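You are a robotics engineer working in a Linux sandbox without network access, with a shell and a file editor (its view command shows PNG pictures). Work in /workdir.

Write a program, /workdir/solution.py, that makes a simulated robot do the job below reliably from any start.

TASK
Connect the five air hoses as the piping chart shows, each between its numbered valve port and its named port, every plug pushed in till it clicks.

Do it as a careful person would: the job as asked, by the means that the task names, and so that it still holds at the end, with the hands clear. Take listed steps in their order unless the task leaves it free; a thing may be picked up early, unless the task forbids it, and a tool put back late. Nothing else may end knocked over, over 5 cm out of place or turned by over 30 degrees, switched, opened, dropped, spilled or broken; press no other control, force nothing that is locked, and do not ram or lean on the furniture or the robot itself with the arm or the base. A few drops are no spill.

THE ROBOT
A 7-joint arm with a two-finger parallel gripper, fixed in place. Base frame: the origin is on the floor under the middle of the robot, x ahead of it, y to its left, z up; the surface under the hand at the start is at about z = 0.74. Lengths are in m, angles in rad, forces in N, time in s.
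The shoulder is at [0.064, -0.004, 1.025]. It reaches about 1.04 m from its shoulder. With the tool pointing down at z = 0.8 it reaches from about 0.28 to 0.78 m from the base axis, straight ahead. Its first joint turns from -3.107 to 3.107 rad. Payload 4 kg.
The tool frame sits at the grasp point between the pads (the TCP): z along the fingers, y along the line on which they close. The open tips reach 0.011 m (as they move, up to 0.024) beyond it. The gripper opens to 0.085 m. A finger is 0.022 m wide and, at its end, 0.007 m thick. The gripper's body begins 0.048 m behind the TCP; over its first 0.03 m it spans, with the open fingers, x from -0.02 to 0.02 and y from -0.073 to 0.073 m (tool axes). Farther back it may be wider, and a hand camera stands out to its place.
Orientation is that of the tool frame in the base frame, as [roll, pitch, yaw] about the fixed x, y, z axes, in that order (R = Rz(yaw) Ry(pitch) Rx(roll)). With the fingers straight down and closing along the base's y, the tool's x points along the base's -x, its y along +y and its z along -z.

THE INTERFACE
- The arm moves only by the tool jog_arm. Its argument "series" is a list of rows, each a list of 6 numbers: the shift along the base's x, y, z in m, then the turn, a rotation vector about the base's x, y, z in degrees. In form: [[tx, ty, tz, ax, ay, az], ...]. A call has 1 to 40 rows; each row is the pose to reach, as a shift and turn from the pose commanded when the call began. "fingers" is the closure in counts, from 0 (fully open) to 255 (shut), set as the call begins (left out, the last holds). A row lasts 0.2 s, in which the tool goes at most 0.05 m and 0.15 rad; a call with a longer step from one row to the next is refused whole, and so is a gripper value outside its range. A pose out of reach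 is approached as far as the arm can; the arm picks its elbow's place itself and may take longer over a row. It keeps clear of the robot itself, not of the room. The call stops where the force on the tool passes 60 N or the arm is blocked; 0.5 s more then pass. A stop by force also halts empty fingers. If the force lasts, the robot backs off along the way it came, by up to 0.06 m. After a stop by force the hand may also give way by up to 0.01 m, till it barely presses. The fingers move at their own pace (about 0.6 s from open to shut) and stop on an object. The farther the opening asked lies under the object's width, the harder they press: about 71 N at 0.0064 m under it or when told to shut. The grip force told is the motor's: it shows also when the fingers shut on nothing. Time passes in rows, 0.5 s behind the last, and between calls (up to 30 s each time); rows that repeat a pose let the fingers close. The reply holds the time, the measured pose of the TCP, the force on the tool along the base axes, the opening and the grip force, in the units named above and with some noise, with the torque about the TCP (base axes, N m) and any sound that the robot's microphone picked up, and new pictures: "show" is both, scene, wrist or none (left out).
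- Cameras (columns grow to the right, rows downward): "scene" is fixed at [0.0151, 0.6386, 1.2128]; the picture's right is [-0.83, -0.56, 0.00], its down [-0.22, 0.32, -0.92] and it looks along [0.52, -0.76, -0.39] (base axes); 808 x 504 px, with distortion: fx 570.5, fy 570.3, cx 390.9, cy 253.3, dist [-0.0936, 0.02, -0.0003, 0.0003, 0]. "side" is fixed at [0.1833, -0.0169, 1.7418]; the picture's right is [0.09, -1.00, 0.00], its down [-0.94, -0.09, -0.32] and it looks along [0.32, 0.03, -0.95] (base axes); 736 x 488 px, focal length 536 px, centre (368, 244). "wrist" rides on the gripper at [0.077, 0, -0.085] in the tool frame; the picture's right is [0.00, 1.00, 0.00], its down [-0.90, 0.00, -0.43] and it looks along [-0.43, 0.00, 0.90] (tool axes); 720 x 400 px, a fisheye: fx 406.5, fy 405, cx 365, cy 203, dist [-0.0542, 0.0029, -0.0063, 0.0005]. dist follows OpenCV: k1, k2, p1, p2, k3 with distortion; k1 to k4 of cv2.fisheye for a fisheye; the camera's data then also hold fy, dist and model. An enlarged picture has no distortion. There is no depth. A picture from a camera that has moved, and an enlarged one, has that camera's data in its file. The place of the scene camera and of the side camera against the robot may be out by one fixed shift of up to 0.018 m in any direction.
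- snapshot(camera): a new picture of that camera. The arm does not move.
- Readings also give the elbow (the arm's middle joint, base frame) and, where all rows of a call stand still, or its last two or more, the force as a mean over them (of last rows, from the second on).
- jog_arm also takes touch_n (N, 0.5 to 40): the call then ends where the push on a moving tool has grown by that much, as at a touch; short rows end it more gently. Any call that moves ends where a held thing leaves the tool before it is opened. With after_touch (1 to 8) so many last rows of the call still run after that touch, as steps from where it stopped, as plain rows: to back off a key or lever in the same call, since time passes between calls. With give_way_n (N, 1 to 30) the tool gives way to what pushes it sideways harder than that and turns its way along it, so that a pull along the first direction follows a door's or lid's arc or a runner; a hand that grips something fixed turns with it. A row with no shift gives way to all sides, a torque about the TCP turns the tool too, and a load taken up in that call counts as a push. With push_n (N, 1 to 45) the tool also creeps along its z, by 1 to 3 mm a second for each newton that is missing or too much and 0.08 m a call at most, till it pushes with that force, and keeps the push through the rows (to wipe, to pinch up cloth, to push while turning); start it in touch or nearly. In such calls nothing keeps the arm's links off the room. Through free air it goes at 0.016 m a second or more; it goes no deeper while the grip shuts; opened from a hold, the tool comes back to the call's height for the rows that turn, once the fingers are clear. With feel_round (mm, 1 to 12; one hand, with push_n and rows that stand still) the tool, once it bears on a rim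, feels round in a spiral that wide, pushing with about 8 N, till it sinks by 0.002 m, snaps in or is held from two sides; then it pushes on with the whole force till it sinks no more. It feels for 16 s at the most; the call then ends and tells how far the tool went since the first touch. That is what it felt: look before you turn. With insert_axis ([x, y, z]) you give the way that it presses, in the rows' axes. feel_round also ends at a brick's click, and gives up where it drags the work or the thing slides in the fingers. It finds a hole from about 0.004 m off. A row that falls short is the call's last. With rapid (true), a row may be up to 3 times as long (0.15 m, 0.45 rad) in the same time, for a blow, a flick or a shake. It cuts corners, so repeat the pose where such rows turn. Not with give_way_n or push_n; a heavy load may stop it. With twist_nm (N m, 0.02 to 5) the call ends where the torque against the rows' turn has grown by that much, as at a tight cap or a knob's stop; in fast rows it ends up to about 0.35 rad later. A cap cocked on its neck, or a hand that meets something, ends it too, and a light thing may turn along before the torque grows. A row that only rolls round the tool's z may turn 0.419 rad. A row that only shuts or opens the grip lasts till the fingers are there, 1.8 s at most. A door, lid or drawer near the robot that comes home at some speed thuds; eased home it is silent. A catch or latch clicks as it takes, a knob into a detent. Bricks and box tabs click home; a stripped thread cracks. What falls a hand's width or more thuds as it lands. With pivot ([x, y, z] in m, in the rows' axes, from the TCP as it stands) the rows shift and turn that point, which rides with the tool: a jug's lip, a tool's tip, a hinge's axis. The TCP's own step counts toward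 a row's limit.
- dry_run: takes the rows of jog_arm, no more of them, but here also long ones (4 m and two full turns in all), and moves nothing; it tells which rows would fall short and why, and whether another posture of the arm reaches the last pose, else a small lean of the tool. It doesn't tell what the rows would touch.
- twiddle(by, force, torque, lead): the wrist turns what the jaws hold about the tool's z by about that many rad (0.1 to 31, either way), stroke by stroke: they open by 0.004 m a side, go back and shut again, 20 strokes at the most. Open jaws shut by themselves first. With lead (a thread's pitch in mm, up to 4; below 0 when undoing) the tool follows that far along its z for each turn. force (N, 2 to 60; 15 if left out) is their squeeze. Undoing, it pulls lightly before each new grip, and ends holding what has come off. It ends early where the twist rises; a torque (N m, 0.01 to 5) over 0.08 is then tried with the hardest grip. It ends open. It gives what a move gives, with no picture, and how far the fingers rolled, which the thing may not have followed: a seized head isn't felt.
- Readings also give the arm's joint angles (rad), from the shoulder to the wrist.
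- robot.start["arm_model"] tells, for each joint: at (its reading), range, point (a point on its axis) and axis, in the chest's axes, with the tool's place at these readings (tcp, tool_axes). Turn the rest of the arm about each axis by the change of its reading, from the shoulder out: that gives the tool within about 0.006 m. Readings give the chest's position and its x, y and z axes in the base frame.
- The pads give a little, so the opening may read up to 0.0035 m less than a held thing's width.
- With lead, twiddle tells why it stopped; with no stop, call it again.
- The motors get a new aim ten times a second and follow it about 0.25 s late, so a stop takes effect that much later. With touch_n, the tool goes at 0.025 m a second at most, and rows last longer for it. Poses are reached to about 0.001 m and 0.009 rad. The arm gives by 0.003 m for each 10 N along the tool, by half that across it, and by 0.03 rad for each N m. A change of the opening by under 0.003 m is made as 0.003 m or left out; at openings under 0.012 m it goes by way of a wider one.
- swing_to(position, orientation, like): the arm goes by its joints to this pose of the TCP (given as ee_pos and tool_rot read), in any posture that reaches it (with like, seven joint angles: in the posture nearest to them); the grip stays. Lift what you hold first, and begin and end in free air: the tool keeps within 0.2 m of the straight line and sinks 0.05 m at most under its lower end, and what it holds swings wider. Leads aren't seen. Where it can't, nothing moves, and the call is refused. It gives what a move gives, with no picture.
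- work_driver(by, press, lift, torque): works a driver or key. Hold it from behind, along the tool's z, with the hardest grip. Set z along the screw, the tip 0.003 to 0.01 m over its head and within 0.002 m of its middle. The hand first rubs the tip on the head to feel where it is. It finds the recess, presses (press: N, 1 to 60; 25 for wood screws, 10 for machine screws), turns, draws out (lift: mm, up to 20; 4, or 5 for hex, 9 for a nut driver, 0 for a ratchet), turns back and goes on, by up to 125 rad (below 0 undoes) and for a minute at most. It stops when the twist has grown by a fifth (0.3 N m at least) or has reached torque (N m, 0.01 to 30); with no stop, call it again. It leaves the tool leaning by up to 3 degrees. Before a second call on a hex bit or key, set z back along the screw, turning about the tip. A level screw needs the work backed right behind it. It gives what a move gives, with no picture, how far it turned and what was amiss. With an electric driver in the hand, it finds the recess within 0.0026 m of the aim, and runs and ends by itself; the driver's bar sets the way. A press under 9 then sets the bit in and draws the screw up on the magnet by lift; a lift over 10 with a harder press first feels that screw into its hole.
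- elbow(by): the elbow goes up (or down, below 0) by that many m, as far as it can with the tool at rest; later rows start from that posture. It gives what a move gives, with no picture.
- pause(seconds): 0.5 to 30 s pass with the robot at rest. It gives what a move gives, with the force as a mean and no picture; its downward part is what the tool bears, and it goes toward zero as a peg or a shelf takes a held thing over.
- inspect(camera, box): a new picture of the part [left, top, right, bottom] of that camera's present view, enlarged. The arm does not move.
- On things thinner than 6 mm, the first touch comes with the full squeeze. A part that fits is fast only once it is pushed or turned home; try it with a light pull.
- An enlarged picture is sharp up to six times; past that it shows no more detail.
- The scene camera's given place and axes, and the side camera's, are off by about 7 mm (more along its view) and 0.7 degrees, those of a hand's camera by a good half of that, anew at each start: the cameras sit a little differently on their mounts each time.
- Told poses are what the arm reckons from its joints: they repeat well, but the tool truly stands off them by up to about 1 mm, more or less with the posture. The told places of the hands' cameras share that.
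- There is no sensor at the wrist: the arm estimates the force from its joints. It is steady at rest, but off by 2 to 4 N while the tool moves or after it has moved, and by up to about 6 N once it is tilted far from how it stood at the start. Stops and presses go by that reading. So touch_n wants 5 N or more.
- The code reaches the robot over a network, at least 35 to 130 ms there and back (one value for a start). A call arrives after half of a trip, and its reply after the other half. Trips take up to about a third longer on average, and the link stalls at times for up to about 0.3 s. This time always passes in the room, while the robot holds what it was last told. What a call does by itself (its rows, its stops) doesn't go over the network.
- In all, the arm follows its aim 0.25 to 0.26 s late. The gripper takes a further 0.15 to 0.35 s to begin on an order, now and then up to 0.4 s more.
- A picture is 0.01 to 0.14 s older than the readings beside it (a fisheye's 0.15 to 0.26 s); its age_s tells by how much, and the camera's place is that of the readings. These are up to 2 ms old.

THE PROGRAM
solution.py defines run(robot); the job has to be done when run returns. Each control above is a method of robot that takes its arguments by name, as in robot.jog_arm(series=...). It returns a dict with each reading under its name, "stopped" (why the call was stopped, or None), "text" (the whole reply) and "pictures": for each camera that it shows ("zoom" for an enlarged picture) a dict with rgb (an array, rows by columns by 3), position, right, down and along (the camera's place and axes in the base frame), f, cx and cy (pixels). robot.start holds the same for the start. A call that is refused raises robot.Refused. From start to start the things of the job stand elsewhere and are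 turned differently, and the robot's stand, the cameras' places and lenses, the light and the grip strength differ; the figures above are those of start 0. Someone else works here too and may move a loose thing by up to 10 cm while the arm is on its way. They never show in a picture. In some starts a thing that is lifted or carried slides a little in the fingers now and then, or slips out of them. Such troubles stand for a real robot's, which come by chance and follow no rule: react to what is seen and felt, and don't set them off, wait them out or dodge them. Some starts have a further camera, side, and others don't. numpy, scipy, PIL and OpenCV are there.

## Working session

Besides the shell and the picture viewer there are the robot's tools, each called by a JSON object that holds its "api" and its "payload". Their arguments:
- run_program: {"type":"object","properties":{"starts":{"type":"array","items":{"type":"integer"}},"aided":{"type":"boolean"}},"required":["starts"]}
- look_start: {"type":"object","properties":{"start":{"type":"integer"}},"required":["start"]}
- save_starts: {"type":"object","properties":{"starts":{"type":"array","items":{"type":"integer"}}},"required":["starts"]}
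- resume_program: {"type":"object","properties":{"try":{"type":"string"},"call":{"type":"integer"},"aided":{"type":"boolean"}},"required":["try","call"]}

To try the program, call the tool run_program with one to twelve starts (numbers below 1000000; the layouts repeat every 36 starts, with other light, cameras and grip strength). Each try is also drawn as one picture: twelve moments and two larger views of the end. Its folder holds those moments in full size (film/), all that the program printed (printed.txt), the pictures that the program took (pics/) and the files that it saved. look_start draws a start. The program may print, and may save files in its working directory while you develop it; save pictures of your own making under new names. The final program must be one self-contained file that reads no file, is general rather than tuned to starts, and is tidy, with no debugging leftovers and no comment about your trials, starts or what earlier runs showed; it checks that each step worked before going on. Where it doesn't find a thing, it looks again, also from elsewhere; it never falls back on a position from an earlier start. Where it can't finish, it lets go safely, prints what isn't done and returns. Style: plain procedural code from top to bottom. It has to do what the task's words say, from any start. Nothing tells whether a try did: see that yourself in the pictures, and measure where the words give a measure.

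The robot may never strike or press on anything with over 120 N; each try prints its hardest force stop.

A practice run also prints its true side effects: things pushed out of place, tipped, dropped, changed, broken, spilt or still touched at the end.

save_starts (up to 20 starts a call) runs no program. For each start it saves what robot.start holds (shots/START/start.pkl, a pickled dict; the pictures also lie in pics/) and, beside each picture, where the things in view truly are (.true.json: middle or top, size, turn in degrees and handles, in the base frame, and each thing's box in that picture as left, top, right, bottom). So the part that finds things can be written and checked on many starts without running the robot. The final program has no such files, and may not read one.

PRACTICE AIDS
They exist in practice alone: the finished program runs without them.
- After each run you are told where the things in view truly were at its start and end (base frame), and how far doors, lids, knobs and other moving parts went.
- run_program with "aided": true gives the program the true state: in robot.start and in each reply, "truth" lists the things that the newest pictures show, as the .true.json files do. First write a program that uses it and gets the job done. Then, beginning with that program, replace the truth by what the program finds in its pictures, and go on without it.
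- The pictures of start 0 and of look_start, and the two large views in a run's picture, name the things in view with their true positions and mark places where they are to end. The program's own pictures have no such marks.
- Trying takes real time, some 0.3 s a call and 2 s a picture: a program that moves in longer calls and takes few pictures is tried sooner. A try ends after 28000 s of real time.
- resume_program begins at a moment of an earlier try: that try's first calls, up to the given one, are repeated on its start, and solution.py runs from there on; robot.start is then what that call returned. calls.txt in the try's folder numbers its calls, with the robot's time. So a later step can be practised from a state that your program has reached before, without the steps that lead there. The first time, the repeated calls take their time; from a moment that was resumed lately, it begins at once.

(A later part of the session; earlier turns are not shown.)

```bash
cd /workdir && cat src/d_hoses.py src/e_plan.py
```

```text
# ---------------------------------------------------------------- the hoses

NOTHING, UNSEEN = 5, 6
CELL = 0.002
GRID_X = np.arange(-0.38, 0.0001, CELL)
GRID_Y = np.arange(-0.54, 0.5401, CELL)
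GRID_Z = TABLE_Z + np.arange(0.002, 0.07, 0.003)


def colour_labels(view):
    """For each pixel the number of its hose's colour, NOTHING on the bare table, UNSEEN where that is hidden."""
    height, width = view["rgb"].shape[:2]
    columns, rows = np.meshgrid(np.arange(width), np.arange(height))
    spots = on_plane(view, np.dstack([columns, rows]), TABLE_Z * UP, UP).reshape(height, width, 3)
    rgb = cv2.GaussianBlur(view["rgb"], (0, 0), 0.6)
    aside = np.abs(columns - view["cx"]) / width
    fingers = (rows > 0.6 * height) & (aside > 0.14) & ((aside < 0.34) | (rows > 0.78 * height))
    table = np.median(rgb[(spots[..., 0] > -0.25) & (spots[..., 0] < 0) & (np.abs(spots[..., 1]) < 0.4) & ~fingers], 0)
    hue, saturation, value = hue_saturation_value(rgb / table)
    around = cv2.medianBlur(np.clip(50 * value, 0, 255).astype(np.uint8), 51) / 50
    labels = np.where(fingers | (around > 1.4), UNSEEN, NOTHING).astype(np.uint8)
    labels[(value > 1.85 * np.maximum(around, 0.7)) & (saturation < 0.3) & (around <= 1.4)] = COLOURS.index("white")
    for colour, (low, high) in HUES.items():
        labels[(hue > low) & (hue < high) & (saturation > 0.42) & (value > 0.6)] = COLOURS.index(colour)
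    labels[(spots[..., 0] > FACE_SETBACK - 0.002) & (np.abs(spots[..., 1]) < 0.42)] = UNSEEN
    return labels


def carve_hoses(views, labels):
    """For each colour, the cells of the grid (z, x, y) that the views agree on."""
    filled = np.zeros((len(COLOURS), len(GRID_Z), len(GRID_X), len(GRID_Y)), bool)
    bare = [cv2.erode((label == NOTHING).astype(np.uint8), np.ones((3, 3))) for label in labels]
    for level, z in enumerate(GRID_Z):
        points = np.stack(np.broadcast_arrays(GRID_X[:, None], GRID_Y, z), -1)
        pixels = [project(view, points) for view in views]
        seen = np.array([sample(label, at, UNSEEN, cv2.INTER_NEAREST) for label, at in zip(labels, pixels)])
        empty = np.any([sample(mask, at, 0, cv2.INTER_NEAREST) for mask, at in zip(bare, pixels)], 0)
        for number in range(len(COLOURS)):
            votes = (seen == number).sum(0)
            filled[number, level] = ~empty & (votes >= 2) & (2 * votes >= (seen != UNSEEN).sum(0))
    return filled


def plug_patterns():
    """A plug and the start of its hose from above, for each direction in steps of 5 degrees."""
    x, y = np.mgrid[-24:25, -24:25] * CELL
    for yaw in np.radians(np.arange(-180, 180, 5)):
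        along, across = x * np.cos(yaw) + y * np.sin(yaw), np.abs(y * np.cos(yaw) - x * np.sin(yaw))
        body = np.clip(np.minimum(PLUG_HALF_BODY - np.abs(along), PLUG_RADIUS - across) / CELL + 0.5, 0, 1)
        rim = np.clip(np.minimum(0.02 - np.abs(along), 0.014 - across) / CELL + 0.5, 0, 1) * (1 - body)
        rim = rim * ((across > 0.004) | (np.abs(along) < PLUG_HALF_BODY))
        tail = (along > -0.046) & (along < -0.03) & (across < 0.009)
        nose = (along < 0.046) & (along > 0.03) & (across < 0.009)
        yield yaw, (body / body.sum() - rim / rim.sum()).astype(np.float32), (tail / tail.sum() - nose / nose.sum()).astype(np.float32)


def find_plugs(filled, others, least):
    """What fits a plug's shape by at least so much among the cells of one colour; others are the cells of other colours."""
    thick = ndimage.uniform_filter(filled.astype(np.float32), (3, 5, 5), mode="nearest")
    plugs = []
    for _ in range(6):
        level, row, column = np.unravel_index(thick.argmax(), thick.shape)
        if thick[level, row, column] < 0.6:
            break
        thick[:, max(row - 8, 0):row + 9, max(column - 8, 0):column + 9] = 0
        own, other = (np.pad(cells, ((0, 0), (32, 32), (32, 32)))[:, row:row + 65, column:column + 65] for cells in (filled, others))
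        amount = ndimage.uniform_filter1d(own[:, 24:41, 24:41].sum((1, 2)).astype(float), 3, mode="nearest")
        ample = np.flatnonzero(amount > 0.8 * amount.max())
        z = max(GRID_Z[ample].mean(), TABLE_Z + PLUG_RADIUS)
        layer = own[np.abs(GRID_Z - z) < 0.005].mean(0).astype(np.float32)
        layer = np.maximum(layer, 0.5 * other[GRID_Z > z].any(0) * ndimage.binary_dilation(layer > 0.5, iterations=3), dtype=np.float32)
        best = None
        for yaw, shape, direction in plug_patterns():
            fit = cv2.matchTemplate(layer, shape, cv2.TM_CCORR)
            score = fit + 0.3 * cv2.matchTemplate(own.any(0).astype(np.float32), direction, cv2.TM_CCORR)
            i, j = np.unravel_index(score.argmax(), score.shape)
            if best is None or score[i, j] > best["score"]:
                middle = np.array([GRID_X[row] + (i - 8) * CELL, GRID_Y[column] + (j - 8) * CELL, z])
                best = {"middle": middle, "yaw": yaw, "pitch": 0.0, "score": score[i, j], "fit": fit[i, j]}
        if best["fit"] > least and all(np.linalg.norm(best["middle"] - plug["middle"]) > 0.015 for plug in plugs):
            plugs.append(best)
    return plugs


def apparent_radius(views, depths, middle):
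    """Half the width of the patch of colour round a point, in m, as most of the views show it."""
    radii = [sample(depth, project(view, middle[None, None]))[0, 0] * np.linalg.norm(middle - view["origin"]) / view["f"]
             for view, depth in zip(views, depths)]
    return np.median([radius for radius in radii if radius > 0] or [0])


def loose_plugs(job, views, least):
    """The plugs that are in no port, and the points of each hose."""
    labels = [colour_labels(view) for view in views]
    filled = carve_hoses(views, labels)
    plugs, hoses = [], {}
    for number, colour in enumerate(COLOURS):
        level, row, column = np.nonzero(filled[number])
        hoses[colour] = np.c_[GRID_X[row], GRID_Y[column], GRID_Z[level]]
        for port in job["connected"]:
            filled[number][np.ix_(GRID_Z > TABLE_Z + 0.03, GRID_X > -0.08, np.abs(GRID_Y - job["ports"][port][1]) < 0.025)] = False
        depths = [cv2.distanceTransform((label == number).astype(np.uint8), cv2.DIST_L2, 5) for label in labels]
        found = find_plugs(filled[number], np.delete(filled, number, 0).any(0), least)
        for plug in found:
            plug["colour"] = colour
            plug["score"] += 100 * min(apparent_radius(views, depths, plug["middle"]), 0.007)
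        plugs += sorted(found, key=lambda plug: -plug["score"])[:len(free_ports(job, colour))]
    return plugs, hoses


def free_ports(job, colour):
    return [port for port in job["chart"][colour] if port not in job["connected"]]


def look_over(job, nudge):
    """Pictures from above the hoses; nudge shifts the places from which they are taken."""
    places = [(-0.32, 0.32, 0.12), (-0.12, 0.17, -0.28), (-0.32, 0, 0.12), (-0.12, -0.17, -0.28), (-0.32, -0.32, 0.12)]
    if job["position"][1] < 0:
        places.reverse()
    return [view_of(job, picture_from(job, np.array([x + nudge[0], y + nudge[1], TABLE_Z + 0.43]), 0, lean, opening=FULL_OPENING))
            for x, y, lean in places]


def survey(job):
    """The loose plugs and the hoses. While a plug is missing it looks again from elsewhere, also for half hidden ones."""
    best = None
    for nudge, least in (((0, 0), 0.55), ((-0.1, 0.03), 0.44), ((0.03, -0.06), 0.4), ((-0.04, 0.1), 0.3)):
        found = loose_plugs(job, look_over(job, nudge), least)
        best = found if best is None or len(found[0]) > len(best[0]) else best
        missing = len(job["ports"]) - len(job["connected"]) - len(best[0])
        if not missing or (best[0] and any(nudge)):
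            break
    return best


# ---------------------------------------------------------------- one plug, closely

def plug_edges(eye):
    """Points on the edges that a plug shows to an eye in its own frame, and the edges' directions."""
    ring, shoulder = PLUG_HALF_BODY - BEVEL, PLUG_TAIL + BEVEL
    normals = np.array([[0, np.cos(a), np.sin(a)] for a in np.arange(8) * np.pi / 4])
    corners = unit(normals + np.roll(normals, 1, 0)) / np.cos(np.pi / 8)
    lines = []
    for corner, following in zip(corners, np.roll(corners, 1, 0)):
        lines.append((PLUG_RADIUS * corner - ring * AHEAD, PLUG_RADIUS * corner + ring * AHEAD, 12))
        for along, radius, count in ((ring, PLUG_RADIUS, 10), (-ring, PLUG_RADIUS, 6), (-PLUG_HALF_BODY, PLUG_RADIUS - BEVEL, 6)):
            lines.append((radius * corner + along * AHEAD, radius * following + along * AHEAD, count))
    near = unit(eye * [0, 1, 1])
    side = np.cross(AHEAD, near)
    for sign in (-1, 1):
        lines.append((sign * STEM_RADIUS * side + 0.023 * AHEAD, sign * STEM_RADIUS * side + (PLUG_TIP - BEVEL) * AHEAD, 6))
        lines.append((sign * FERRULE_RADIUS * side - 0.015 * AHEAD, sign * FERRULE_RADIUS * side + shoulder * AHEAD, 10))
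    arc = np.array([np.cos(a) * near + np.sin(a) * side for a in np.linspace(-1.4, 1.4, 8)])
    for along, radius, count in ((PLUG_TIP - BEVEL, STEM_RADIUS, 3), (-PLUG_HALF_BODY, FERRULE_RADIUS, 3),
                                 (shoulder, FERRULE_RADIUS, 3), (PLUG_TAIL, FERRULE_RADIUS - BEVEL, 2)):
        lines += [(radius * a + along * AHEAD, radius * b + along * AHEAD, count) for a, b in zip(arc, arc[1:])]
    points = np.array([a + (b - a) * (k + 0.5) / count for a, b, count in lines for k in range(count)])
    directions = np.array([unit(b - a) for a, b, count in lines for _ in range(count)])
    sight = points + np.linspace(0.001, 0.03, 30)[:, None, None] * unit(eye - points)
    girth = np.interp(sight[..., 0], [PLUG_TAIL, shoulder, -PLUG_HALF_BODY, -ring, ring, PLUG_HALF_BODY],
                      [HOSE_RADIUS, FERRULE_RADIUS, FERRULE_RADIUS, PLUG_RADIUS, PLUG_RADIUS, 0])
    shown = ((sight @ normals.T).max(-1) > girth - 0.0003).all(0)
    return points[shown], directions[shown]


def edge_field(view, blur):
    """The edges of a picture as doubled-angle vectors whose length levels off at 1."""
    light = cv2.GaussianBlur(np.log(view["rgb"].astype(np.float32) + 12), (0, 0), blur)
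    dx, dy = (cv2.Sobel(light, cv2.CV_32F, *order, scale=blur / 8) for order in ((1, 0), (0, 1)))
    field = np.dstack([(dx**2 - dy**2).mean(2), (2 * dx * dy).mean(2)])
    strength = np.sqrt((dx**2 + dy**2).mean(2))[..., None] + 1e-6
    return (field / strength / (strength + 0.04)).astype(np.float32)


def edge_match(view, field, edges, middles, rotations):
    """How well a plug's edges lie on those of the picture, in each of these poses."""
    points, directions = (part @ rotations.as_matrix().transpose(0, 2, 1) for part in edges)
    pixels = project(view, middles[:, None] + points)
    dx, dy = np.moveaxis(project(view, middles[:, None] + points + 0.001 * directions) - pixels, 2, 0)
    found = sample(field, pixels)
    return np.maximum((found[..., 0] * (dy**2 - dx**2) - found[..., 1] * 2 * dx * dy) / (dx**2 + dy**2), 0).mean(1)


def fit_plug(view, middle, rotation, spread):
    """Fits a plug's edges to an enlarged picture. spread bounds the doubt in shift and turn, in its own axes.

    Depth shows least, and neighbouring edges are easily mistaken, so five ranges of depth are searched apart,
    and some tries rock the plug about one of its ends.
    Gives its middle, its rotation and how well it fits, up to 1.
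    """
    def poses(changes):
        return middle + rotation.apply(changes[..., :3]), rotation * Rotation.from_rotvec(changes[..., 3:])

    eye = view["origin"] - middle
    sight, depths = np.r_[unit(rotation.inv().apply(eye)), 0, 0, 0], 1.5 * spread[2] * np.arange(-2, 3)[:, None]
    dice = np.random.default_rng(0)
    tries = dice.normal(size=(len(depths), 1000, 6)) * spread
    tries += (depths - 0.8 * tries @ sight)[..., None] * sight
    place, turn = middle, rotation
    for blur in (0.0006, 0.0004, 0.00025, 0.00014):
        field = edge_field(view, max(blur * view["f"] / np.linalg.norm(eye), 1))
        edges = plug_edges(turn.inv().apply(eye))
        for _ in range(6):
            score = np.array([edge_match(view, field, edges, *poses(changes)) for changes in tries])
            score -= 0.004 * ((tries / spread)**2).sum(2) + (np.abs(tries @ sight - depths) > spread[2])
            place, turn = poses(tries.reshape(-1, 6)[score.argmax()])
            best = np.take_along_axis(tries, np.argsort(-score)[:, :30, None], 1)
            parent, first, second = (best[:, dice.integers(count, size=170)] for count in (8, 30, 30))
            jitter = dice.normal(size=parent.shape) * dice.random((170, 1)) * np.minimum(spread, blur * np.repeat([0.6, 40], 3))
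            rocking = dice.normal(size=(170, 1)) * spread[4] * dice.choice([[0, 0, end, 0, 1, 0] for end in (-0.016, 0.016)], 170)
            tries = np.concatenate([best, parent + np.where(dice.random((170, 1)) < 0.25, rocking, 0.6 * (first - second) + jitter)], 1)
    return place, turn, score.max()


# ---------------------------------------------------------------- room for the hand

SWEEP_RISE = 0.018
HANGING_HEIGHT = TABLE_Z + 0.026
MOST_YAW = 1.8


def hand_clearance(points, opening):
    """How far points in the tool's frame lie outside the hand, the space between its fingers included."""
    x, y, z = points[..., 0], np.abs(points[..., 1]), points[..., 2]
    outer = opening / 2 + np.interp(z, [-0.09, -0.025, -0.005, 0.005], [0.05, 0.033, 0.013, FINGER_THICKNESS])
    half_width = np.interp(z, [-0.025, -0.005], [0.02, FINGER_HALF_WIDTH])
    parts = [np.max([np.abs(x) - half_width, y - outer, z - FINGER_REACH], 0),
             np.max([-0.06 - x, x, y - 0.018, z + 0.08], 0),
             np.max([-x, x - 0.097, y - 0.02, z + 0.085], 0),
             np.maximum(np.hypot(x, y) - 0.038, z + 0.1)]
    return np.min(parts, 0).min(-1, initial=1)


def finger_clearance(points, opening):
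    """The same for the path of the fingertips alone, two stray points aside."""
    gaps = np.max([np.abs(points[..., 0]) - FINGER_HALF_WIDTH, np.abs(points[..., 1]) - opening / 2 - FINGER_THICKNESS,
                   points[..., 2] - FINGER_REACH], 0)
    return np.sort(np.concatenate([gaps, np.ones(gaps.shape[:-1] + (3,))], -1))[..., 2]


def tube_points(mouth, stations):
    """Rings round a port's axis; stations are pairs of x and radius."""
    ring = np.array([[0, np.cos(a), np.sin(a)] for a in np.arange(10) * np.pi / 5])
    return np.vstack([mouth + x * AHEAD + radius * ring for x, radius in stations])


def plugged_points(mouth):
    """A plug in its port."""
    return tube_points(mouth, [(x, 0.0087 if x > -0.03 else FERRULE_RADIUS) for x in np.arange(0, -0.04, -0.006)])


def rigid_points(job):
    """Points on the fixture's front, its collars and the plugs in its ports."""
    across = np.arange(-0.4, 0.4, 0.005)
    wall = [(FACE_SETBACK - 0.003, y, TABLE_Z + z) for y in across for z in np.arange(0, 0.116, 0.006)]
    wall += [(0.026, y, TABLE_Z + z) for y in across for z in np.arange(0.116, 0.153, 0.006)]
    collars = [tube_points(mouth, [(0, 0.009), (0.005, 0.012)]) for mouth in job["ports"]]
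    return np.vstack([wall] + collars + [plugged_points(job["ports"][port]) for port in job["connected"]])


def hose_points(hoses, plug):
    """The points of these hoses but for the plug itself and the stretch just behind it."""
    kept = []
    for colour, points in hoses.items():
        along, across, above = Rotation.from_euler("z", -plug["yaw"]).apply(points - plug["middle"]).T
        own = (np.abs(across) < 0.014) & (along < 0.035) & (along > -0.05) & (above < 0.026)
        speck = (np.abs(across) < 0.006) & (along < 0.032) & (along > -0.026) & (above < 0.008)
        kept.append(points[~(own if colour == plug["colour"] else speck)])
    return np.vstack(kept)


def grip_on(middle, yaw, radius, lean, opening):
    """The grip whose fingertips reach down to the foot of a round thing."""
    rotation = tool_rotation(yaw, lean)
    floor = max(middle[2] - radius - 0.002, TABLE_Z)
    height = floor + 0.0007 + FINGER_REACH * np.cos(lean) + FINGER_HALF_WIDTH * np.sin(abs(lean))
    position = middle - (height - middle[2]) / np.cos(lean) * rotation.apply(UP)
    return {"middle": middle, "position": position, "rotation": rotation, "yaw": yaw, "lean": lean, "opening": opening,
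            "slides": np.zeros((1, 3)), "astride": False}


def within_reach(job, grip):
    """Whether the elbow folds far enough for a grip."""
    start = job["robot"].start
    wrist = job["origin"] + job["turn"].apply(grip["position"] - WRIST_TO_TCP * grip["rotation"].apply(UP))
    return np.linalg.norm(wrist - start["chest position"] - start["arm_model"]["point"][1]) > LEAST_WRIST_REACH


def rate_grip(grip, rigid, soft):
    """Adds to a grip its cost, over 2 if something is in the way, and the way in for the fingers.

    They come down to one side and sweep hanging hoses away, and then slide back along the plug and push off what
    lies on it. A grip that is astride may leave a hanging hose between them.
    """
    to_tool, opening = grip["rotation"].inv(), grip["opening"]
    rigid, soft = (points[np.linalg.norm((points - grip["position"])[:, :2], axis=1) < reach] for points, reach in ((rigid, 0.13), (soft, 0.12)))
    high = soft[:, 2] > max(HANGING_HEIGHT, grip["position"][2])
    slack = (soft[:, 0] < -0.055) & (not grip["astride"])
    rigid, soft = to_tool.apply(rigid - grip["position"]), to_tool.apply(soft - grip["position"])
    between = grip["astride"] & (np.abs(soft[:, 1]) < opening / 2 - 0.001)
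    lying, hanging, stiff = soft[~high], soft[high & slack], soft[high & ~slack & ~between]

    def cost_at(shifts, hoses):
        return (np.interp(hand_clearance(rigid - shifts[:, None], opening), [-0.02, 0.001, 0.002, 0.006], [30, 10, 0.5, 0])
                + np.interp(finger_clearance(np.r_[hoses, stiff] - shifts[:, None], opening), [-0.008, -0.002, 0.001, 0.005], [5, 2, 0.4, 0]))

    slides, sides = to_tool.apply(grip["slides"]), np.zeros((1, 3))
    costs = np.maximum(cost_at(slides, lying), cost_at(sides, lying[:0])) + np.interp(np.linalg.norm(slides, axis=1), [0, 0.02, 0.06], [0, 0.7, 1.2])
    entry = slides[costs.argmin()] - SWEEP_RISE * UP
    if costs.min() < 6 and finger_clearance(hanging - entry, opening) < 0.003:
        sides = np.r_[sides, [reach * heading(yaw) for reach in (0.012, 0.024, 0.036) for yaw in np.arange(8) * np.pi / 4]]
    sweeps = cost_at(entry + to_tool.apply(sides), hanging) + np.interp(np.linalg.norm(sides, axis=1), [0, 0.012, 0.036], [0, 0.4, 1])
    return dict(grip, cost=grip["cost"] + costs.min() + sweeps.min(), slide=grip["slides"][costs.argmin()], side=sides[sweeps.argmin()])


def plug_grips(plug):
    """The ways to take a plug so that it can be pushed in, each with a cost for how it departs from the best."""
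    axis = heading(plug["yaw"])
    leans = {0.3: 0, 0.45: 0.08, 0.15: 0.3, 0.05: 0.6}
    for lean, twist, setback, opening in itertools.product(leans, (0, -0.2, 0.2), (0.003, 0.007, 0.011), (0.024, 0.021)):
        grip = grip_on(plug["middle"] - setback * axis, plug["yaw"] + twist, PLUG_RADIUS,
                       np.clip(lean + plug["pitch"], 0, 0.55), opening + 0.022 * abs(twist))
        yield dict(grip, cost=leans[lean] + 1.5 * abs(twist) + 25 * (setback - 0.003) + 40 * (0.024 - opening),
                   slides=np.outer([0, 0.02, 0.04, 0.06], axis))


def follow_hose(plug, points):
    """Places along the hose behind a plug, each with its direction towards the plug and its distance from it."""
    way = -heading(plug["yaw"])
    place = plug["middle"] - PLUG_TAIL * way - 0.003 * UP
    points = points[points[:, 2] < plug["middle"][2] + 0.008]
    for distance in np.arange(0.03, 0.1, 0.008):
        ahead = place + 0.008 * way
        near = points[(np.linalg.norm((points - ahead)[:, :2], axis=1) < 0.008) & (np.abs(points[:, 2] - ahead[2]) < 0.008)] - ahead
        if len(near) >= 5:
            ahead = ahead + near.mean(0) - way * (near.mean(0) @ way)
            way = unit((0.016 * way + ahead - place) * [1, 1, 0])
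            yield ahead, yaw_of(-way), distance
        place = ahead


def best_grip(job, grips, rigid, soft, whim=0.0):
    """The cheapest of these grips; whim mixes chance into their costs."""
    best = {"cost": np.inf}
    for grip in sorted((dict(grip, cost=grip["cost"] + whim * job["dice"].random()) for grip in grips), key=lambda grip: grip["cost"]):
        if grip["cost"] < best["cost"] and within_reach(job, grip):
            best = min(best, rate_grip(grip, rigid, soft), key=lambda grip: grip["cost"])
    return best


def best_plug_grip(job, plug, hoses):
    return best_grip(job, plug_grips(plug), rigid_points(job), hose_points(hoses, plug))


def best_drag_grip(job, plug, hoses):
    """The best grip for drawing a plug along the table: on any part of it, or on the hose just behind it."""
    def grips(place, yaw, radius, opening, cost):
        yaw = yaw if abs(yaw) < MOST_YAW else wrap(yaw + np.pi)
        for lean, twist in itertools.product((0.1, -0.15, 0.35, 0.6), (0, -0.3, 0.3, -0.55, 0.55)):
            yield dict(grip_on(place, yaw + twist, radius, lean, opening + 0.022 * abs(twist)), cost=cost + 0.5 * abs(lean - 0.1) + abs(twist))

    rigid, whim = rigid_points(job), 0.4 * plug["failures"]
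    on_plug = [dict(grip, astride=astride) for setback in (0, -0.016, 0.016, 0.026, 0.034)
               for opening, astride, cost in ((0.024, False, 0), (0.026, True, 0.5), (0.04, True, 0.7))
               for grip in grips(plug["middle"] - setback * heading(plug["yaw"]), plug["yaw"], PLUG_RADIUS, opening, cost + 15 * abs(setback))]
    best = [best_grip(job, on_plug, rigid, hose_points(hoses, plug), whim)]
    for place, yaw, distance in follow_hose(plug, hoses[plug["colour"]]):
        soft = np.vstack([points[np.linalg.norm(np.cross(points - place, heading(yaw)), axis=1) > 0.007] if colour == plug["colour"] else points
                          for colour, points in hoses.items()])
        if distance > 0.036:
            best.append(best_grip(job, grips(place, yaw, HOSE_RADIUS, 0.018, 0.4 + 15 * distance), rigid, soft, whim))
    return min(best, key=lambda grip: grip["cost"])


# ---------------------------------------------------------------- the order of the work

def hose_course(start, start_yaw, end, end_yaw):
    """Points along the course that a hose is likely to take between the middles of its two plugs."""
    part = np.linspace(0, 1, 120)[:, None]
    start, end = start + PLUG_TAIL * heading(start_yaw), end + PLUG_TAIL * heading(end_yaw)
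    for reach in np.arange(0.02, 0.4, 0.01):
        inner = start - reach * heading(start_yaw), end - reach * heading(end_yaw)
        inner = 0.8 * inner[0] + 0.2 * inner[1], 0.2 * inner[0] + 0.8 * inner[1]
        points = (1 - part)**3 * start + 3 * part * (1 - part) * ((1 - part) * inner[0] + part * inner[1]) + part**3 * end
        run = np.r_[0, np.linalg.norm(np.diff(points, axis=0), axis=1).cumsum()]
        if run[-1] > HOSE_LENGTH - 0.03:
            break
    floor = TABLE_Z + HOSE_RADIUS
    points[:, 2] = floor + sum((z - floor) * np.interp(far, [0.02, 0.19], [1, 0]) for z, far in ((start[2], run), (end[2], run[-1] - run)))
    return points


def hindrance(plug, points, doubt):
    """How much hose at these points, known to within doubt, hinders the grip on a plug."""
    along, across, above = Rotation.from_euler("z", -plug["yaw"]).apply(points - plug["middle"]).T
    gaps = np.maximum(np.abs(along + 0.005 + 0.3 * above) - FINGER_HALF_WIDTH, np.abs(across) - 0.018)
    costs = np.where(points[:, 2] > HANGING_HEIGHT, 1.2, 2.2) * np.interp(gaps, [-0.003, 0.003 + doubt], [1, 0])
    return np.sort(np.r_[costs, 0, 0, 0])[-3]


def crowding(plug, mouth):
    """How much a plug in this port hinders the grip on a loose one."""
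    if np.linalg.norm(plug["middle"] - mouth) > 0.15:
        return 0
    grips = [grip_on(plug["middle"] - 0.009 * heading(plug["yaw"]), plug["yaw"], PLUG_RADIUS, lean, 0.022) for lean in (0.3, 0.45)]
    room = max(hand_clearance(grip["rotation"].inv().apply(plugged_points(mouth) - grip["position"]), 0.022) for grip in grips)
    return np.interp(room, [0, 0.004, 0.02], [5, 1.5, 0])


def crosses(first, second):
    """Whether two hoses touch or cross, as seen from above."""
    masks = [ndimage.binary_dilation(np.histogram2d(*points[:, :2].T, bins=(GRID_X[::2], GRID_Y[::2]))[0] > 2) for points in (first, second)]
    return (masks[0] & masks[1]).sum() > 20


def next_step(job, plugs, hoses):
    """The plug and port to begin with, so that no hose gets twisted, is left half done or is dragged under the
    ports by another, and few come to lie in the way of later grips.

    A state gives for each of these plugs its port, or None while it is loose.
    """
    crossing = {pair: crosses(*(hoses[colour] for colour in pair)) for pair in itertools.permutations(COLOURS, 2)}

    def end_of(index, port):
        return (plugs[index]["middle"], plugs[index]["yaw"]) if port is None else (job["ports"][port] - PLUG_HALF_BODY * AHEAD, 0)

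    @functools.cache
    def hose_cost(index, colour, places):
        plug = plugs[index]
        moved = [port for _, port in places if port is not None]
        loose = [plugs[other] for other, port in places if port is None and colour != plug["colour"]]
        earlier = [port for port in job["chart"][colour] if port in job["connected"]]
        cost = 0.8 * bool(loose and moved + earlier)
        if loose and crossing[plug["colour"], colour]:
            cost += 6 * max(-0.05 - plug["middle"][0], 0) * sum(other["middle"][0] > -0.11 for other in loose)
        if not moved:
            return cost + hindrance(plug, hose_points({colour: hoses[colour]}, plug), 0)
        ends = [end_of(*place) for place in places] + [end_of(None, port) for port in earlier]
        course = hose_points({colour: hose_course(*ends[0], *ends[-1])}, plug)
        return cost + hindrance(plug, course, 0.025) + sum(crowding(plug, job["ports"][port]) for port in moved)

    @functools.cache
    def way_cost(index, port, places):
        plug, side = plugs[index], job["ports"][port][1]
        cost = 4 * (side - plug["middle"][1])**2
        for other, other_port in places:
            if other != index:
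                on_left = np.sign(np.cross(heading(plug["yaw"]) + heading(plugs[other]["yaw"]), plug["middle"] - plugs[other]["middle"])[2])
                cost += np.interp(on_left * (side - end_of(other, other_port)[0][1]), [-0.02, 0.04], [4, 0])
        return cost

    @functools.cache
    def cheapest(state):
        places = {colour: tuple((i, port) for i, port in enumerate(state) if plugs[i]["colour"] == colour) for colour in COLOURS}
        options = []
        for index, plug in enumerate(plugs):
            if state[index] is None:
                cost = sum(hose_cost(index, colour, places[colour]) for colour in COLOURS)
                if set(state) == {None}:
                    cost += 0.3 * cost + 0.7 * plug["failures"]
                for port in set(free_ports(job, plug["colour"])) - set(state):
                    rest = cheapest(state[:index] + (port,) + state[index + 1:])[0]
                    options.append((cost + way_cost(index, port, places[plug["colour"]]) + rest, index, port))
        return min(options, default=(0, None, None))

    _, index, port = cheapest((None,) * len(plugs))
    return plugs[index], port


def roomy_shift(job, plug, hoses):
    """A shift along the table to where a plug has more room, by choice backwards and through no other hose."""
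    points = np.vstack([points[points[:, 2] > TABLE_Z + 0.02] if colour == plug["colour"] else points for colour, points in hoses.items()])
    anchors = [job["ports"][port] for port in job["chart"][plug["colour"]] if port in job["connected"]]
    options = []
    for distance, turn in itertools.product((0.04, 0.06, 0.08, 0.1, 0.13), np.arange(16) * np.pi / 8):
        shift = distance * heading(plug["yaw"] + turn)
        x, y, _ = middle = plug["middle"] + shift
        outside = max(x + 0.085, -0.14 - x, abs(y) - 0.42, 0, *(np.linalg.norm(middle - anchor) - 0.3 for anchor in anchors))
        along, across, _ = Rotation.from_euler("z", -yaw_of(shift)).apply(points - plug["middle"]).T
        blocked = ((along > 0.025) & (along < distance + 0.015) & (np.abs(across) < 0.006)).sum() > 5
        cost = 1.5 * blocked + 0.7 * hindrance(dict(plug, middle=middle), points, 0.015)
        options.append((cost + 200 * outside + 0.4 * np.cos(turn) + 6 * distance + 10 * abs(shift[1]) + 0.3 * (1 + plug["failures"]) * job["dice"].random(), shift))
    return min(options, key=lambda option: option[0])[1]
```

```bash
cd /workdir && cat src/f_work.py src/z_debug.py build.sh
```

```text
# ---------------------------------------------------------------- handling a plug

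CARRY_HEIGHT = TABLE_Z + 0.085
STANDOFF = 0.018
GRIP_COST_LIMITS = (2.8, 2.8, 0, 2.8, 6, 0)  # by the number of failures at the same place
MOST_ROUNDS = 36


def holds_plug(job):
    return abs(job["width"] - 2 * PLUG_RADIUS) < 0.003


def within_yaw(yaw):
    return np.clip(yaw, -MOST_YAW, MOST_YAW)


def look_closely(job, plug):
    """Hovers over a plug and measures it anew. Gives None if it isn't there."""
    middle, yaw = plug["middle"], plug["yaw"]
    spread = np.array([0.003, 0.003, 0.002, 0.15, 0.07, 0.08])
    hover = np.array([min(middle[0], -0.06), middle[1], max(middle[2] + 0.08, TABLE_Z + 0.115)])
    move(job, hover + 0.04 * UP, tool_rotation(within_yaw(yaw), 0.2), opening=FULL_OPENING)
    fits = []
    for turn, lean in ((0, 0.2), (0.6 if yaw < 0 else -0.6, 0)):
        move(job, hover, tool_rotation(within_yaw(yaw + turn), lean))
        view = enlarge(job, middle, 70)
        for start, widening in ((yaw, 1), (yaw, 2.5), (yaw + np.pi, 1.5)):
            fits.append((*fit_plug(view, middle, Rotation.from_euler("z", start), widening * spread), view["origin"]))
            if fits[-1][2] > 0.45:
                break
        if fits[-1][2] > 0.45:
            break
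    middle, rotation, score, eye = max(fits, key=lambda fit: fit[2])
    if score < 0.34:
        return None
    rise = max(middle[2] - 0.0025, TABLE_Z + PLUG_RADIUS) - middle[2]
    axis = rotation.apply(AHEAD)
    return dict(plug, middle=middle + (middle - eye) * rise / (middle - eye)[2], yaw=yaw_of(axis), pitch=np.arcsin(axis[2]))


def grasp(job, grip):
    """Comes down to a grip by its way in and shuts the fingers, unless something is in the way."""
    position, rotation, fingers = grip["position"], grip["rotation"], grip["rotation"].apply(UP)
    entry = position + grip["slide"]
    above = entry + grip["side"] - 0.07 * fingers
    move(job, above + 0.04 * UP, rotation, opening=grip["opening"])
    move(job, above, rotation)
    stops = [entry + grip["side"] - SWEEP_RISE * fingers]
    if grip["side"].any():
        stops.append(entry - SWEEP_RISE * fingers)
    if grip["slide"].any():
        stops += [entry + 0.0015 * UP, position + 0.0015 * UP]
    if not all(move(job, stop, rotation, step=0.005, touch_n=10) for stop in stops):
        return False
    if not move(job, position, rotation, step=0.005, touch_n=8):
        if np.linalg.norm(job["position"] - position) > 0.005:
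            return False
        move(job, job["position"] + 0.001 * UP)
    set_fingers(job, 0)
    return True


def let_go(job, opening):
    """Opens the fingers and draws them out along their length, then up. Slackens a hose that hangs on them."""
    set_fingers(job, opening)
    start = job["position"]
    for _ in range(4):
        drawn = start - max(CARRY_HEIGHT + 0.025 - start[2], 0.02) * job["rotation"].apply(UP)
        for place in (drawn, drawn + 0.08 * UP):
            move(job, place, step=0.01, touch_n=10)
            if job["reply"]["stopped"]:
                break
        else:
            return
        start = np.r_[start[:2] + 0.025 * unit(job["force"][:2] + 1e-6), start[2] + 0.01]
        move(job, start, step=0.01, touch_n=20)


def draw_out(job, plug, hoses):
    """Draws a plug that can't be taken to a better place, and turns it towards the ports."""
    grip = best_drag_grip(job, plug, hoses)
    if grip["cost"] > 9:
        return
    yaw = within_yaw(grip["yaw"] + np.clip(plug["yaw"], -0.6, 0.6) - plug["yaw"])
    rotation = tool_rotation(yaw, min(grip["lean"], 0.2))
    if grasp(job, grip) and HOSE_RADIUS < job["width"] < 3 * PLUG_RADIUS:
        start = job["position"] + 0.004 * UP
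        end = plug["middle"] + roomy_shift(job, plug, hoses) + Rotation.from_euler("z", yaw - grip["yaw"]).apply(grip["middle"] - plug["middle"])
        end += (rotation * grip["rotation"].inv()).apply(start - grip["middle"]) + 0.045 * max(grip["lean"] - 0.2, 0) * UP
        for place, turned in ((start + min(-0.05 - plug["middle"][0], 0) * AHEAD, None), (end, rotation)):
            move(job, place, turned, step=0.005, touch_n=7)
            if job["reply"]["stopped"]:
                move(job, job["position"] + 0.3 * (start - job["position"]), step=0.005, touch_n=15)
                break
    let_go(job, 0.024)


def held_middle(job, held):
    return job["position"] + job["rotation"].apply(held["middle"])


def place_held(job, held, middle, roll=0.0, **options):
    """Moves the held plug to this place, level and facing the ports."""
    rotation = Rotation.from_euler("x", roll) * tool_rotation(0, held["lean"])
    return move(job, middle - rotation.apply(held["middle"]), rotation, **options)


def lift(job, held):
    """Draws the held plug out from under the collars and the plugs in them, and lifts it over all hoses."""
    middle = held_middle(job, held)
    covered = any(abs(job["ports"][port][1] - middle[1]) < 0.03 for port in job["connected"])
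    back = min((-0.04 if covered else -0.012) - PLUG_TIP - middle[0], 0) * AHEAD
    return (move(job, job["position"] + back + 0.005 * UP * (middle[2] < HANGING_HEIGHT), step=0.01)
            and move(job, job["position"] + (CARRY_HEIGHT - middle[2]) * UP, step=0.02, touch_n=12))


def measure_held(job, held, view):
    """The held plug's middle in the tool's frame and the tool's lean against it, as the picture shows them, or None."""
    expected = job["rotation"] * tool_rotation(0, held["lean"]).inv()
    for spread, least in (([0.003, 0.001, 0.002, 0.03, 0.08, 0.02], 0.48), ([0.007, 0.001, 0.004, 0.1, 0.25, 0.04], 0.42)):
        middle, rotation, score = fit_plug(view, held_middle(job, held), expected, np.array(spread))
        if score > least:
            axis = (job["rotation"].inv() * rotation).apply(AHEAD)
            return {"middle": job["rotation"].inv().apply(middle - job["position"]), "lean": np.arctan2(axis[2], -axis[0])}
    return None


def fit_to_push(held):
    """Whether the plug sits in the fingers so that the hand stays clear of the fixture."""
    corner = tool_rotation(0, held["lean"]).apply([-FINGER_HALF_WIDTH, 0, FINGER_REACH] - held["middle"])
    return corner[0] < PLUG_HALF_BODY + 0.003 and -0.05 < held["lean"] < 0.75


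def strongest_roll(job, held, middle, most):
    """The roll about the plug's axis at which the wrist's weak joints share the push best."""
    strains = {}
    for roll in most * np.array([0, 0.5, 1, -0.5, -1]):
        if place_held(job, held, middle, roll):
            bend, spin = job["reply"]["joint angles"][5:]
            strains[roll] = max(abs(np.cos(spin)), abs(np.sin(spin) * np.sin(bend)), 0.5) + 0.05 * abs(roll)
    return min(strains, key=strains.get, default=0)


def line_up(job, held, port, roll):
    """Brings the plug before its port and measures both. Gives the plug's pose in the hand and the mouth, or None."""
    mouth = job["ports"][port]
    for _ in range(4):
        place_held(job, held, mouth - (PLUG_TIP + STANDOFF) * AHEAD, roll, step=0.015)
        if not holds_plug(job):
            return None
        view = enlarge(job, held_middle(job, held) + 0.015 * AHEAD, 80)
        before, held = held, measure_held(job, held, view)
        if held is None or not fit_to_push(held):
            return None
        bore = find_bore(view, job["ports"][port], 0.005, least=0.6)
        mouth = mouth if bore is None else bore
        if bore is not None and abs(held["lean"] - before["lean"]) < 0.05 and np.linalg.norm(held["middle"] - before["middle"]) < 0.005:
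            break
    return held, mouth


def push_home(job, held, mouth, roll):
    """Pushes the lined-up plug in till it clicks, and takes the load off. Tells whether it clicked.

    The arm gives under the push, so each step also rights the tool and yields to what presses from the side.
    """
    for gap in (0.007, 0.003):
        place_held(job, held, mouth - (PLUG_TIP + gap) * AHEAD, roll, step=0.004)
    start, upright, rest = job["position"], job["rotation"], job["force"]
    fingers = upright.apply(UP)
    step, sent, pushes = np.r_[0.002 * AHEAD, 0, 0, 0], np.zeros(6), [0] * 3
    for _ in range(30):
        before = job["position"]
        rows = np.outer([0.5, 1, 1, 1], step)
        reply = jog(job, rows[:, :3], rows[:, 3:])
        sent += step
        load, depth = job["force"] - rest, held_middle(job, held)[0] + PLUG_TIP
        pushes.append(-load[0])
        clicked = depth > 0.01 and any(sound in str(reply.get("heard")) for sound in ("snap", "click"))
        stalled = pushes[-1] > 22 and pushes[-1] < pushes[-4] + 2
        jammed = depth < 0.009 and pushes[-1] > 20
        if clicked or stalled or jammed or reply["stopped"] or np.linalg.norm(job["force"]) > 54:
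            break
        lag = (step[0] - job["position"][0] + before[0]) * (depth > 0.004)
        aside = np.clip(0.00015 * (load - np.clip(load, -2, 2)), -0.0008, 0.0008) - lag * np.tan(held["lean"]) * fingers
        advance = 0.002 if depth < 0.006 or pushes[-1] > 42 else 0.003
        step = np.r_[advance, aside[1:], 0.7 * (upright * job["rotation"].inv()).as_rotvec()]
    if not reply["stopped"]:
        rows = np.outer([0.3, 0.6, 0.9, 1, 1], np.r_[job["position"] - start + 0.0005 * AHEAD, 0, 0, 0] - sent)
        jog(job, rows[:, :3], rows[:, 3:])
    return clicked


def insert(job, held, port):
    """Carries the held plug to its port and pushes it in, with a stronger posture after a push in vain."""
    before_port = job["ports"][port] - (PLUG_TIP + STANDOFF + 0.005) * AHEAD
    if not (lift(job, held) and place_held(job, held, np.r_[before_port[:2], CARRY_HEIGHT], step=0.025, touch_n=14)):
        return False
    for most_roll in (0, 0.4, 0.6):
        roll = strongest_roll(job, held, before_port, most_roll) if most_roll else 0
        lined_up = line_up(job, held, port, roll)
        if lined_up is None:
            return False
        held, mouth = lined_up
        if push_home(job, held, mouth, roll):
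            return True
        place_held(job, held, mouth - (PLUG_TIP + STANDOFF) * AHEAD, roll, step=0.004)
    return False


def set_down(job, held, plug, hoses):
    """Lays the held plug on the table where it has room."""
    middle = held_middle(job, held)
    place = np.r_[middle[:2], TABLE_Z + PLUG_RADIUS + 0.002]
    place += roomy_shift(job, dict(plug, middle=place, yaw=0), hoses)
    place_held(job, held, np.r_[middle[0] - 0.01, middle[1], CARRY_HEIGHT], step=0.02)
    place_held(job, held, np.r_[place[:2], CARRY_HEIGHT], step=0.02)
    place_held(job, held, place, step=0.005, touch_n=8)


def connect(job, plug, hoses, port):
    """Takes a plug to its port, or else draws it to where it can be taken. Tells whether it is in."""
    measured = look_closely(job, plug)
    if measured is None and not plug["failures"]:
        return False
    plug = measured or plug
    grip = best_plug_grip(job, plug, hoses)
    if measured is None or abs(plug["yaw"]) > MOST_YAW or grip["cost"] > GRIP_COST_LIMITS[plug["failures"] % len(GRIP_COST_LIMITS)]:
        draw_out(job, plug, hoses)
        return False
    inserted = False
    if grasp(job, grip) and holds_plug(job):
        held = {"middle": job["rotation"].inv().apply(plug["middle"] - job["position"]) * [1, 0, 1], "lean": grip["lean"] - plug["pitch"]}
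        inserted = insert(job, held, port)
        if not inserted and holds_plug(job):
            set_down(job, held, plug, hoses)
    let_go(job, 0.028)
    return inserted


def is_seated(job, port):
    """Whether a look from above shows a plug fully home in this port."""
    middle = job["ports"][port] - PLUG_HALF_BODY * AHEAD
    for yaw, lean in ((0, 0.1), (0.5, 0.2), (-0.5, 0.2)):
        move(job, middle + 0.11 * UP - 0.035 * AHEAD, tool_rotation(yaw, lean), opening=FULL_OPENING)
        found, _, score = fit_plug(enlarge(job, middle, 60), middle, Rotation.identity(), np.array([0.004, 0.0007, 0.0005, 0.4, 0.02, 0.02]))
        if score > 0.35 and found[0] > middle[0] - 0.002:
            return True
    return False


# ---------------------------------------------------------------- the job

def study_fixture(job):
    """Finds the ports and reads the chart, looking again from elsewhere where that fails. Tells whether it worked."""
    if not (find_bench(job) or find_bench(job)):
        return False
    for nudge in (0, 0.03, -0.04):
        job["ports"], pictures = find_ports(job, nudge)
        if job["ports"] is None:
            continue
        labels = [label_patches([view_of(job, picture) for picture in pictures], mouth) for mouth in job["ports"]]
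        for side, lean in ((0, 0.66), (0.06, 0.76), (-0.06, 0.56)):
            job["chart"] = read_chart(view_of(job, picture_from(job, np.array([-0.15, side + nudge, TABLE_Z + 0.41]), 0, lean)), labels)
            if job["chart"]:
                return True
    return False


def connect_hoses(job):
    """Connects plug after plug until all are seen to be home, or nothing more can be done."""
    failed = []
    for _ in range(MOST_ROUNDS):
        plugs, hoses = survey(job)
        for plug in plugs:
            plug["failures"] = sum(np.linalg.norm(plug["middle"] - place) < 0.015 for place in failed)
        if not plugs:
            return
        plug, port = next_step(job, plugs, hoses)
        if connect(job, plug, hoses, port):
            job["connected"].append(port)
        else:
            failed.append(plug["middle"])
        if len(job["connected"]) == len(job["ports"]):
            job["connected"] = [port for port in sorted(job["connected"]) if is_seated(job, port)]
            if len(job["connected"]) == len(job["ports"]):
                return


def run(robot):
    job = {"robot": robot, "origin": np.zeros(3), "turn": Rotation.identity(), "mount": np.zeros(6),
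           "chart": None, "connected": [], "dice": np.random.default_rng(0)}
    take_readings(job, robot.start)
    try:
        take_working_posture(job)
        if study_fixture(job):
            connect_hoses(job)
    except robot.Refused as refusal:
        print("The robot refused a move:", refusal)
        let_go(job, 0.028)
    move(job, job["position"] * [1, 1, 0] + (TABLE_Z + 0.3) * UP)
    if job["chart"] is None:
        print("Not done: no hose is connected, for the ports or the chart could not be made out.")
        return
    open_ends = [f"{colour} hose at its {kind} port" for colour, ports in job["chart"].items()
                 for kind, port in zip(("valve", "named"), ports) if port not in job["connected"]]
    print("Not done: " + ", ".join(open_ends) if open_ends else "All five hoses are connected.")


# ======== DEBUG
import pickle as _pk, time as _tm
np.set_printoptions(precision=1, suppress=True, linewidth=220)
_LOG = open("log.txt", "w")
_D = {"steps": [], "fits": []}
_J = {}
def _p(*a):
    print(*a, file=_LOG, flush=True)
def _mm(v):
    return np.round(np.asarray(v) * 1000, 1)
def _hook(name, after):
    f = globals()[name]
    def g(*a, **k):
        r = f(*a, **k)
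        after(r, *a, **k)
        return r
    globals()[name] = g
def _jpg(v):
    return dict(v, rgb=cv2.imencode(".png", v["rgb"])[1])
def _plain(job):
    return {k: (list(v) if k == "connected" else v) for k, v in job.items() if k not in ("robot", "reply")}
def _a(r, job, views, least):
    _J["job"] = job
    _D["steps"].append(dict(job=_plain(job), views=[_jpg(v) for v in views], plugs=r[0], hoses={c: p.astype(np.float32) for c, p in r[1].items()}, truth=job["reply"].get("truth")))
    _p("\n== step", len(_D["steps"]) - 1, "t", job["reply"]["time_s"], "calls", _J.get("n"), " ".join("%s(%d,%d,%d %d° %.1f)" % (p["colour"][0], *(p["middle"] * 1000 - [0, 0, 740]), np.degrees(p["yaw"]), p["score"]) for p in r[0]))
_hook("loose_plugs", _a)
def _a(r, job, *a, **k):
    _D["steps"][-1]["choice"] = r
    _p("choice", r[0]["colour"], _mm(r[0]["middle"]), "port", r[1], "failures", r[0]["failures"])
_hook("next_step", _a)
_hook("look_closely", lambda r, job, plug: _p("close", None if r is None else (_mm(r["middle"] - plug["middle"]), np.degrees([r["yaw"] - plug["yaw"], r["pitch"]]))))
def _a(r, view, middle, rotation, spread):
    _D["fits"].append((len(_D["steps"]) - 1, _jpg(view), middle, rotation, r))
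    _p("  fit %.2f" % r[2], _mm(rotation.inv().apply(r[0] - middle)), np.degrees((rotation.inv() * r[1]).as_rotvec()))
_hook("fit_plug", _a)
_hook("grasp", lambda r, job, grip: _p("grasp", r, "cost %.2f lean %.2f open %.3f" % (grip["cost"], grip["lean"], grip["opening"]), "side", _mm(grip["side"]), "slide", _mm(grip["slide"]), "w", job["width"], "dz", _mm(job["position"] - grip["position"])))
_hook("line_up", lambda r, job, held, port, roll: _p("lined", "w", job["width"], None if r is None else (_mm(r[0]["middle"]), round(float(np.degrees(r[0]["lean"])), 1), "bore", _mm(r[1] - job["ports"][port])), "q", job["reply"]["joint angles"]))
_hook("best_plug_grip", lambda r, *a: _p("  gripcost %.2f" % r["cost"]))
_hook("best_drag_grip", lambda r, job, plug, hoses: _p("DRAW", "%.2f" % r["cost"], "middle" in r and (_mm(Rotation.from_euler("z", -plug["yaw"]).apply(r["middle"] - plug["middle"])), "astride", r["astride"], "twist %.2f" % (r["yaw"] - plug["yaw"]))))
_hook("read_chart", lambda r, view, labels: (_p("chart", r), _D.setdefault("charts", []).append((_jpg(view), labels))))
_hook("is_seated", lambda r, job, port: _p("SEATED", port, r))
_hook("roomy_shift", lambda r, *a: _p("  shift", _mm(r)))
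_hook("strongest_roll", lambda r, *a: _p("ROLL", r))
def _a(r, view, guess, reach, least=0.72):
    if least < 0.7:
        _p("  bore", None if r is None else _mm(r - guess))
_hook("find_bore", _a)
_push = push_home
def push_home(job, held, mouth, roll):
    _J["trace"] = []
    r = _push(job, held, mouth, roll)
    tr = _J.pop("trace")
    f0 = tr[1][1]
    q = job["reply"]["joint angles"]
    _p("push", r, "max %.0f" % max((f0 - f)[0] for p, f, R in tr[1:]), "cap %.0f" % (8.3 / 0.335 / np.cos(held["lean"]) / max(abs(np.cos(q[6])), abs(np.sin(q[6]) * np.sin(q[5])))), " ".join("%.1f:%d,%d,%d" % ((p + R.apply(held["middle"]))[0] * 1000 + PLUG_TIP * 1000, *(f - f0)) for p, f, R in tr[1:]), "lat", _mm(held_middle(job, held) - mouth)[1:])
    return r
def _a(r, job, *a, **k):
    _J["n"] = _J.get("n", 0) + 1
    if "trace" in _J:
        _J["trace"].append((job["position"], job["force"], job["rotation"]))
    if r["stopped"] or r.get("heard") not in (None, "snap"):
        _p("  !", str(r["stopped"])[:60], r.get("heard"), _mm(job["position"]), job["force"])
_hook("jog", _a)
def _snap(job, name):
    cv2.imwrite("s%02d_%s.jpg" % (len(_D["steps"]) - 1, name), job["robot"].snapshot(camera="wrist")["pictures"]["wrist"]["rgb"][::-1, ::-1, ::-1])
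_draw = draw_out
def draw_out(job, plug, hoses):
    _J["drag"] = True
    _draw(job, plug, hoses)
    _J["drag"] = False
_hook("grasp", lambda r, job, grip: (_J.get("drag") or not r or not holds_plug(job) or grip["cost"] > 1) and _snap(job, "a"))
_let = let_go
def let_go(job, opening):
    if _J.get("drag"):
        _snap(job, "b")
        _p("  dragged to", _mm(job["position"]), "w", job["width"], job["force"])
    _let(job, opening)
    if _J.get("drag"):
        _snap(job, "c")
_run = run
def run(robot):
    t = _tm.process_time()
    try:
        _run(robot)
    finally:
        _p("cpu", _tm.process_time() - t)
        print("rounds", sum("choice" in s for s in _D["steps"]), "surveys", len(_D["steps"]))
        _D["last"] = _J["job"]["reply"].get("truth") if "job" in _J else None
        _pk.dump(_D, open("dump.pkl", "wb"))
#!/bin/sh
cd /workdir; cat src/[a-h]_*.py > solution.py
[ "$1" = final ] || cat src/z_debug.py >> solution.py
python -m py_compile solution.py
```

```bash
cd /workdir && ls; ls runs 2>/dev/null | tail -30; cat tmp/s.sh; cat tmp/resume.py; cat tmp/sum.py
```

```text
__pycache__
build.sh
pics
runs
shots
solution.py
src
src_old009
start0
tmp
009_start1
009_start26
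009_start30
009_start33
009_start7
010_start0
011_start33
012_start0
012_start23
012_start30
012_start33
012_start35
012_start5
013_start10
013_start11
013_start12
013_start2
013_start4
013_start6
013_start8
013_start9
014_start13
014_start15
014_start16
014_start17
014_start18
014_start19
014_start20
014_start21
014_start22
#!/bin/sh
# short log
grep -vE "^(  fit|  bore|lined|close|  gripcost)" $1/log.txt | sed -E 's/^(push [A-Za-z]+ max [0-9]+ cap [0-9]+).*/\1/; s/np.float64//g; s/ +/ /g' | cut -c1-${2:-170}
# resume.py rundir step [rounds] -> solution.py that goes on from that survey; prints the call number
import sys,re,os,base64
exec(open('tmp/v.py').read().replace("__name__=='__main__'","0"))
run,step=sys.argv[1],int(sys.argv[2]);rounds=int(sys.argv[3]) if len(sys.argv)>3 else 8
D=load(run);job={k:v for k,v in D['steps'][step]['job'].items() if k not in('robot','dice')}
t=float(re.search(r'== step %d t ([0-9.]+)'%step,open(run+'/log.txt').read())[1])
call=min((abs(float(l.split()[1])-t),int(l.split()[0])) for l in open(run+'/calls.txt') if l[0].isdigit())[1]
lens={k:v for k,v in D['steps'][step]['views'][0].items() if k in('f','fy','cx','cy','dist','model')}
extra={'arm_model':START.start['arm_model'],'chest position':START.start['chest position']}
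blob=base64.b64encode(pickle.dumps((job,lens,extra))).decode()
src=''.join(open('src/'+f).read() for f in sorted(os.listdir('src')) if f[0]<='h')
src+=f'''

MOST_ROUNDS = {rounds}
def run(robot):
    import base64, pickle
    job, lens, extra = pickle.loads(base64.b64decode("{blob}"))
    class P:
        start = dict(extra, pictures={{"wrist": dict(lens, rgb=np.zeros((400, 720, 3)))}})
        def __getattr__(self, n): return getattr(robot, n)
    job.update(robot=P(), dice=np.random.default_rng(0))
    take_readings(job, robot.start)
    connect_hoses(job)
    print("connected", sorted(job["connected"]))
'''
open('solution.py','w').write(src+open('src/z_debug.py').read())
print('call',call)
# sum.py prefix... : one-screen digest of logs
import sys,re,glob,numpy as np
for d in sorted(sum((glob.glob(f'runs/{p}*') for p in sys.argv[1:]),[])):
    L=open(d+'/log.txt').read().splitlines()
    out=[];seat=[];last=None;notes=[];step=-1;fits=[]
    for l in L:
        if l.startswith('== step'): step=int(l.split()[2])
        elif l.startswith('choice'): out.append(l.split()[1][0]+l.split('port')[1].split()[0])
        elif l.startswith('push'):
            m=re.match(r'push (\w)\w+ max (\d+) cap (\d+)',l);out[-1]+=f":{'' if m[1]=='T' else 'F'}{m[2]}"
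        elif l.startswith('grasp'):
            c=float(l.split()[3]);w=float(re.search(r' w ([0-9.]+)',l)[1])
            if c>1: out[-1]+=f'({c:.1f})'
            if 'False' in l or abs(w-0.016)>0.003: notes.append(f'{step}: '+re.sub(' +',' ',l)[:130])
        elif l.startswith('  fit'): last=l;fits.append(float(l.split()[1]))
        elif l.startswith('SEATED'): seat.append((float(last.split()[1]),float(re.search(r'\[\s*(\S+)',last)[1]),'True' in l))
        elif l.startswith(('DRAW','  !','  dragged','  shift','close None')) or (l.startswith('lined') and 'None' in l) or l.startswith('chart None'): notes.append(f'{step}: '+re.sub(' +',' ',l)[:150])
    s=np.array(seat) if seat else np.zeros((1,3))
    print(d[5:],' '.join(out),'| seat fit>=%.2f x %.1f..%.1f no=%d'%(s[:,0].min(),s[:,1].min(),s[:,1].max(),(s[:,2]==0).sum()),'| surveys',step+1,L[-1][:8])
    for n in notes: print('     ',n)
```

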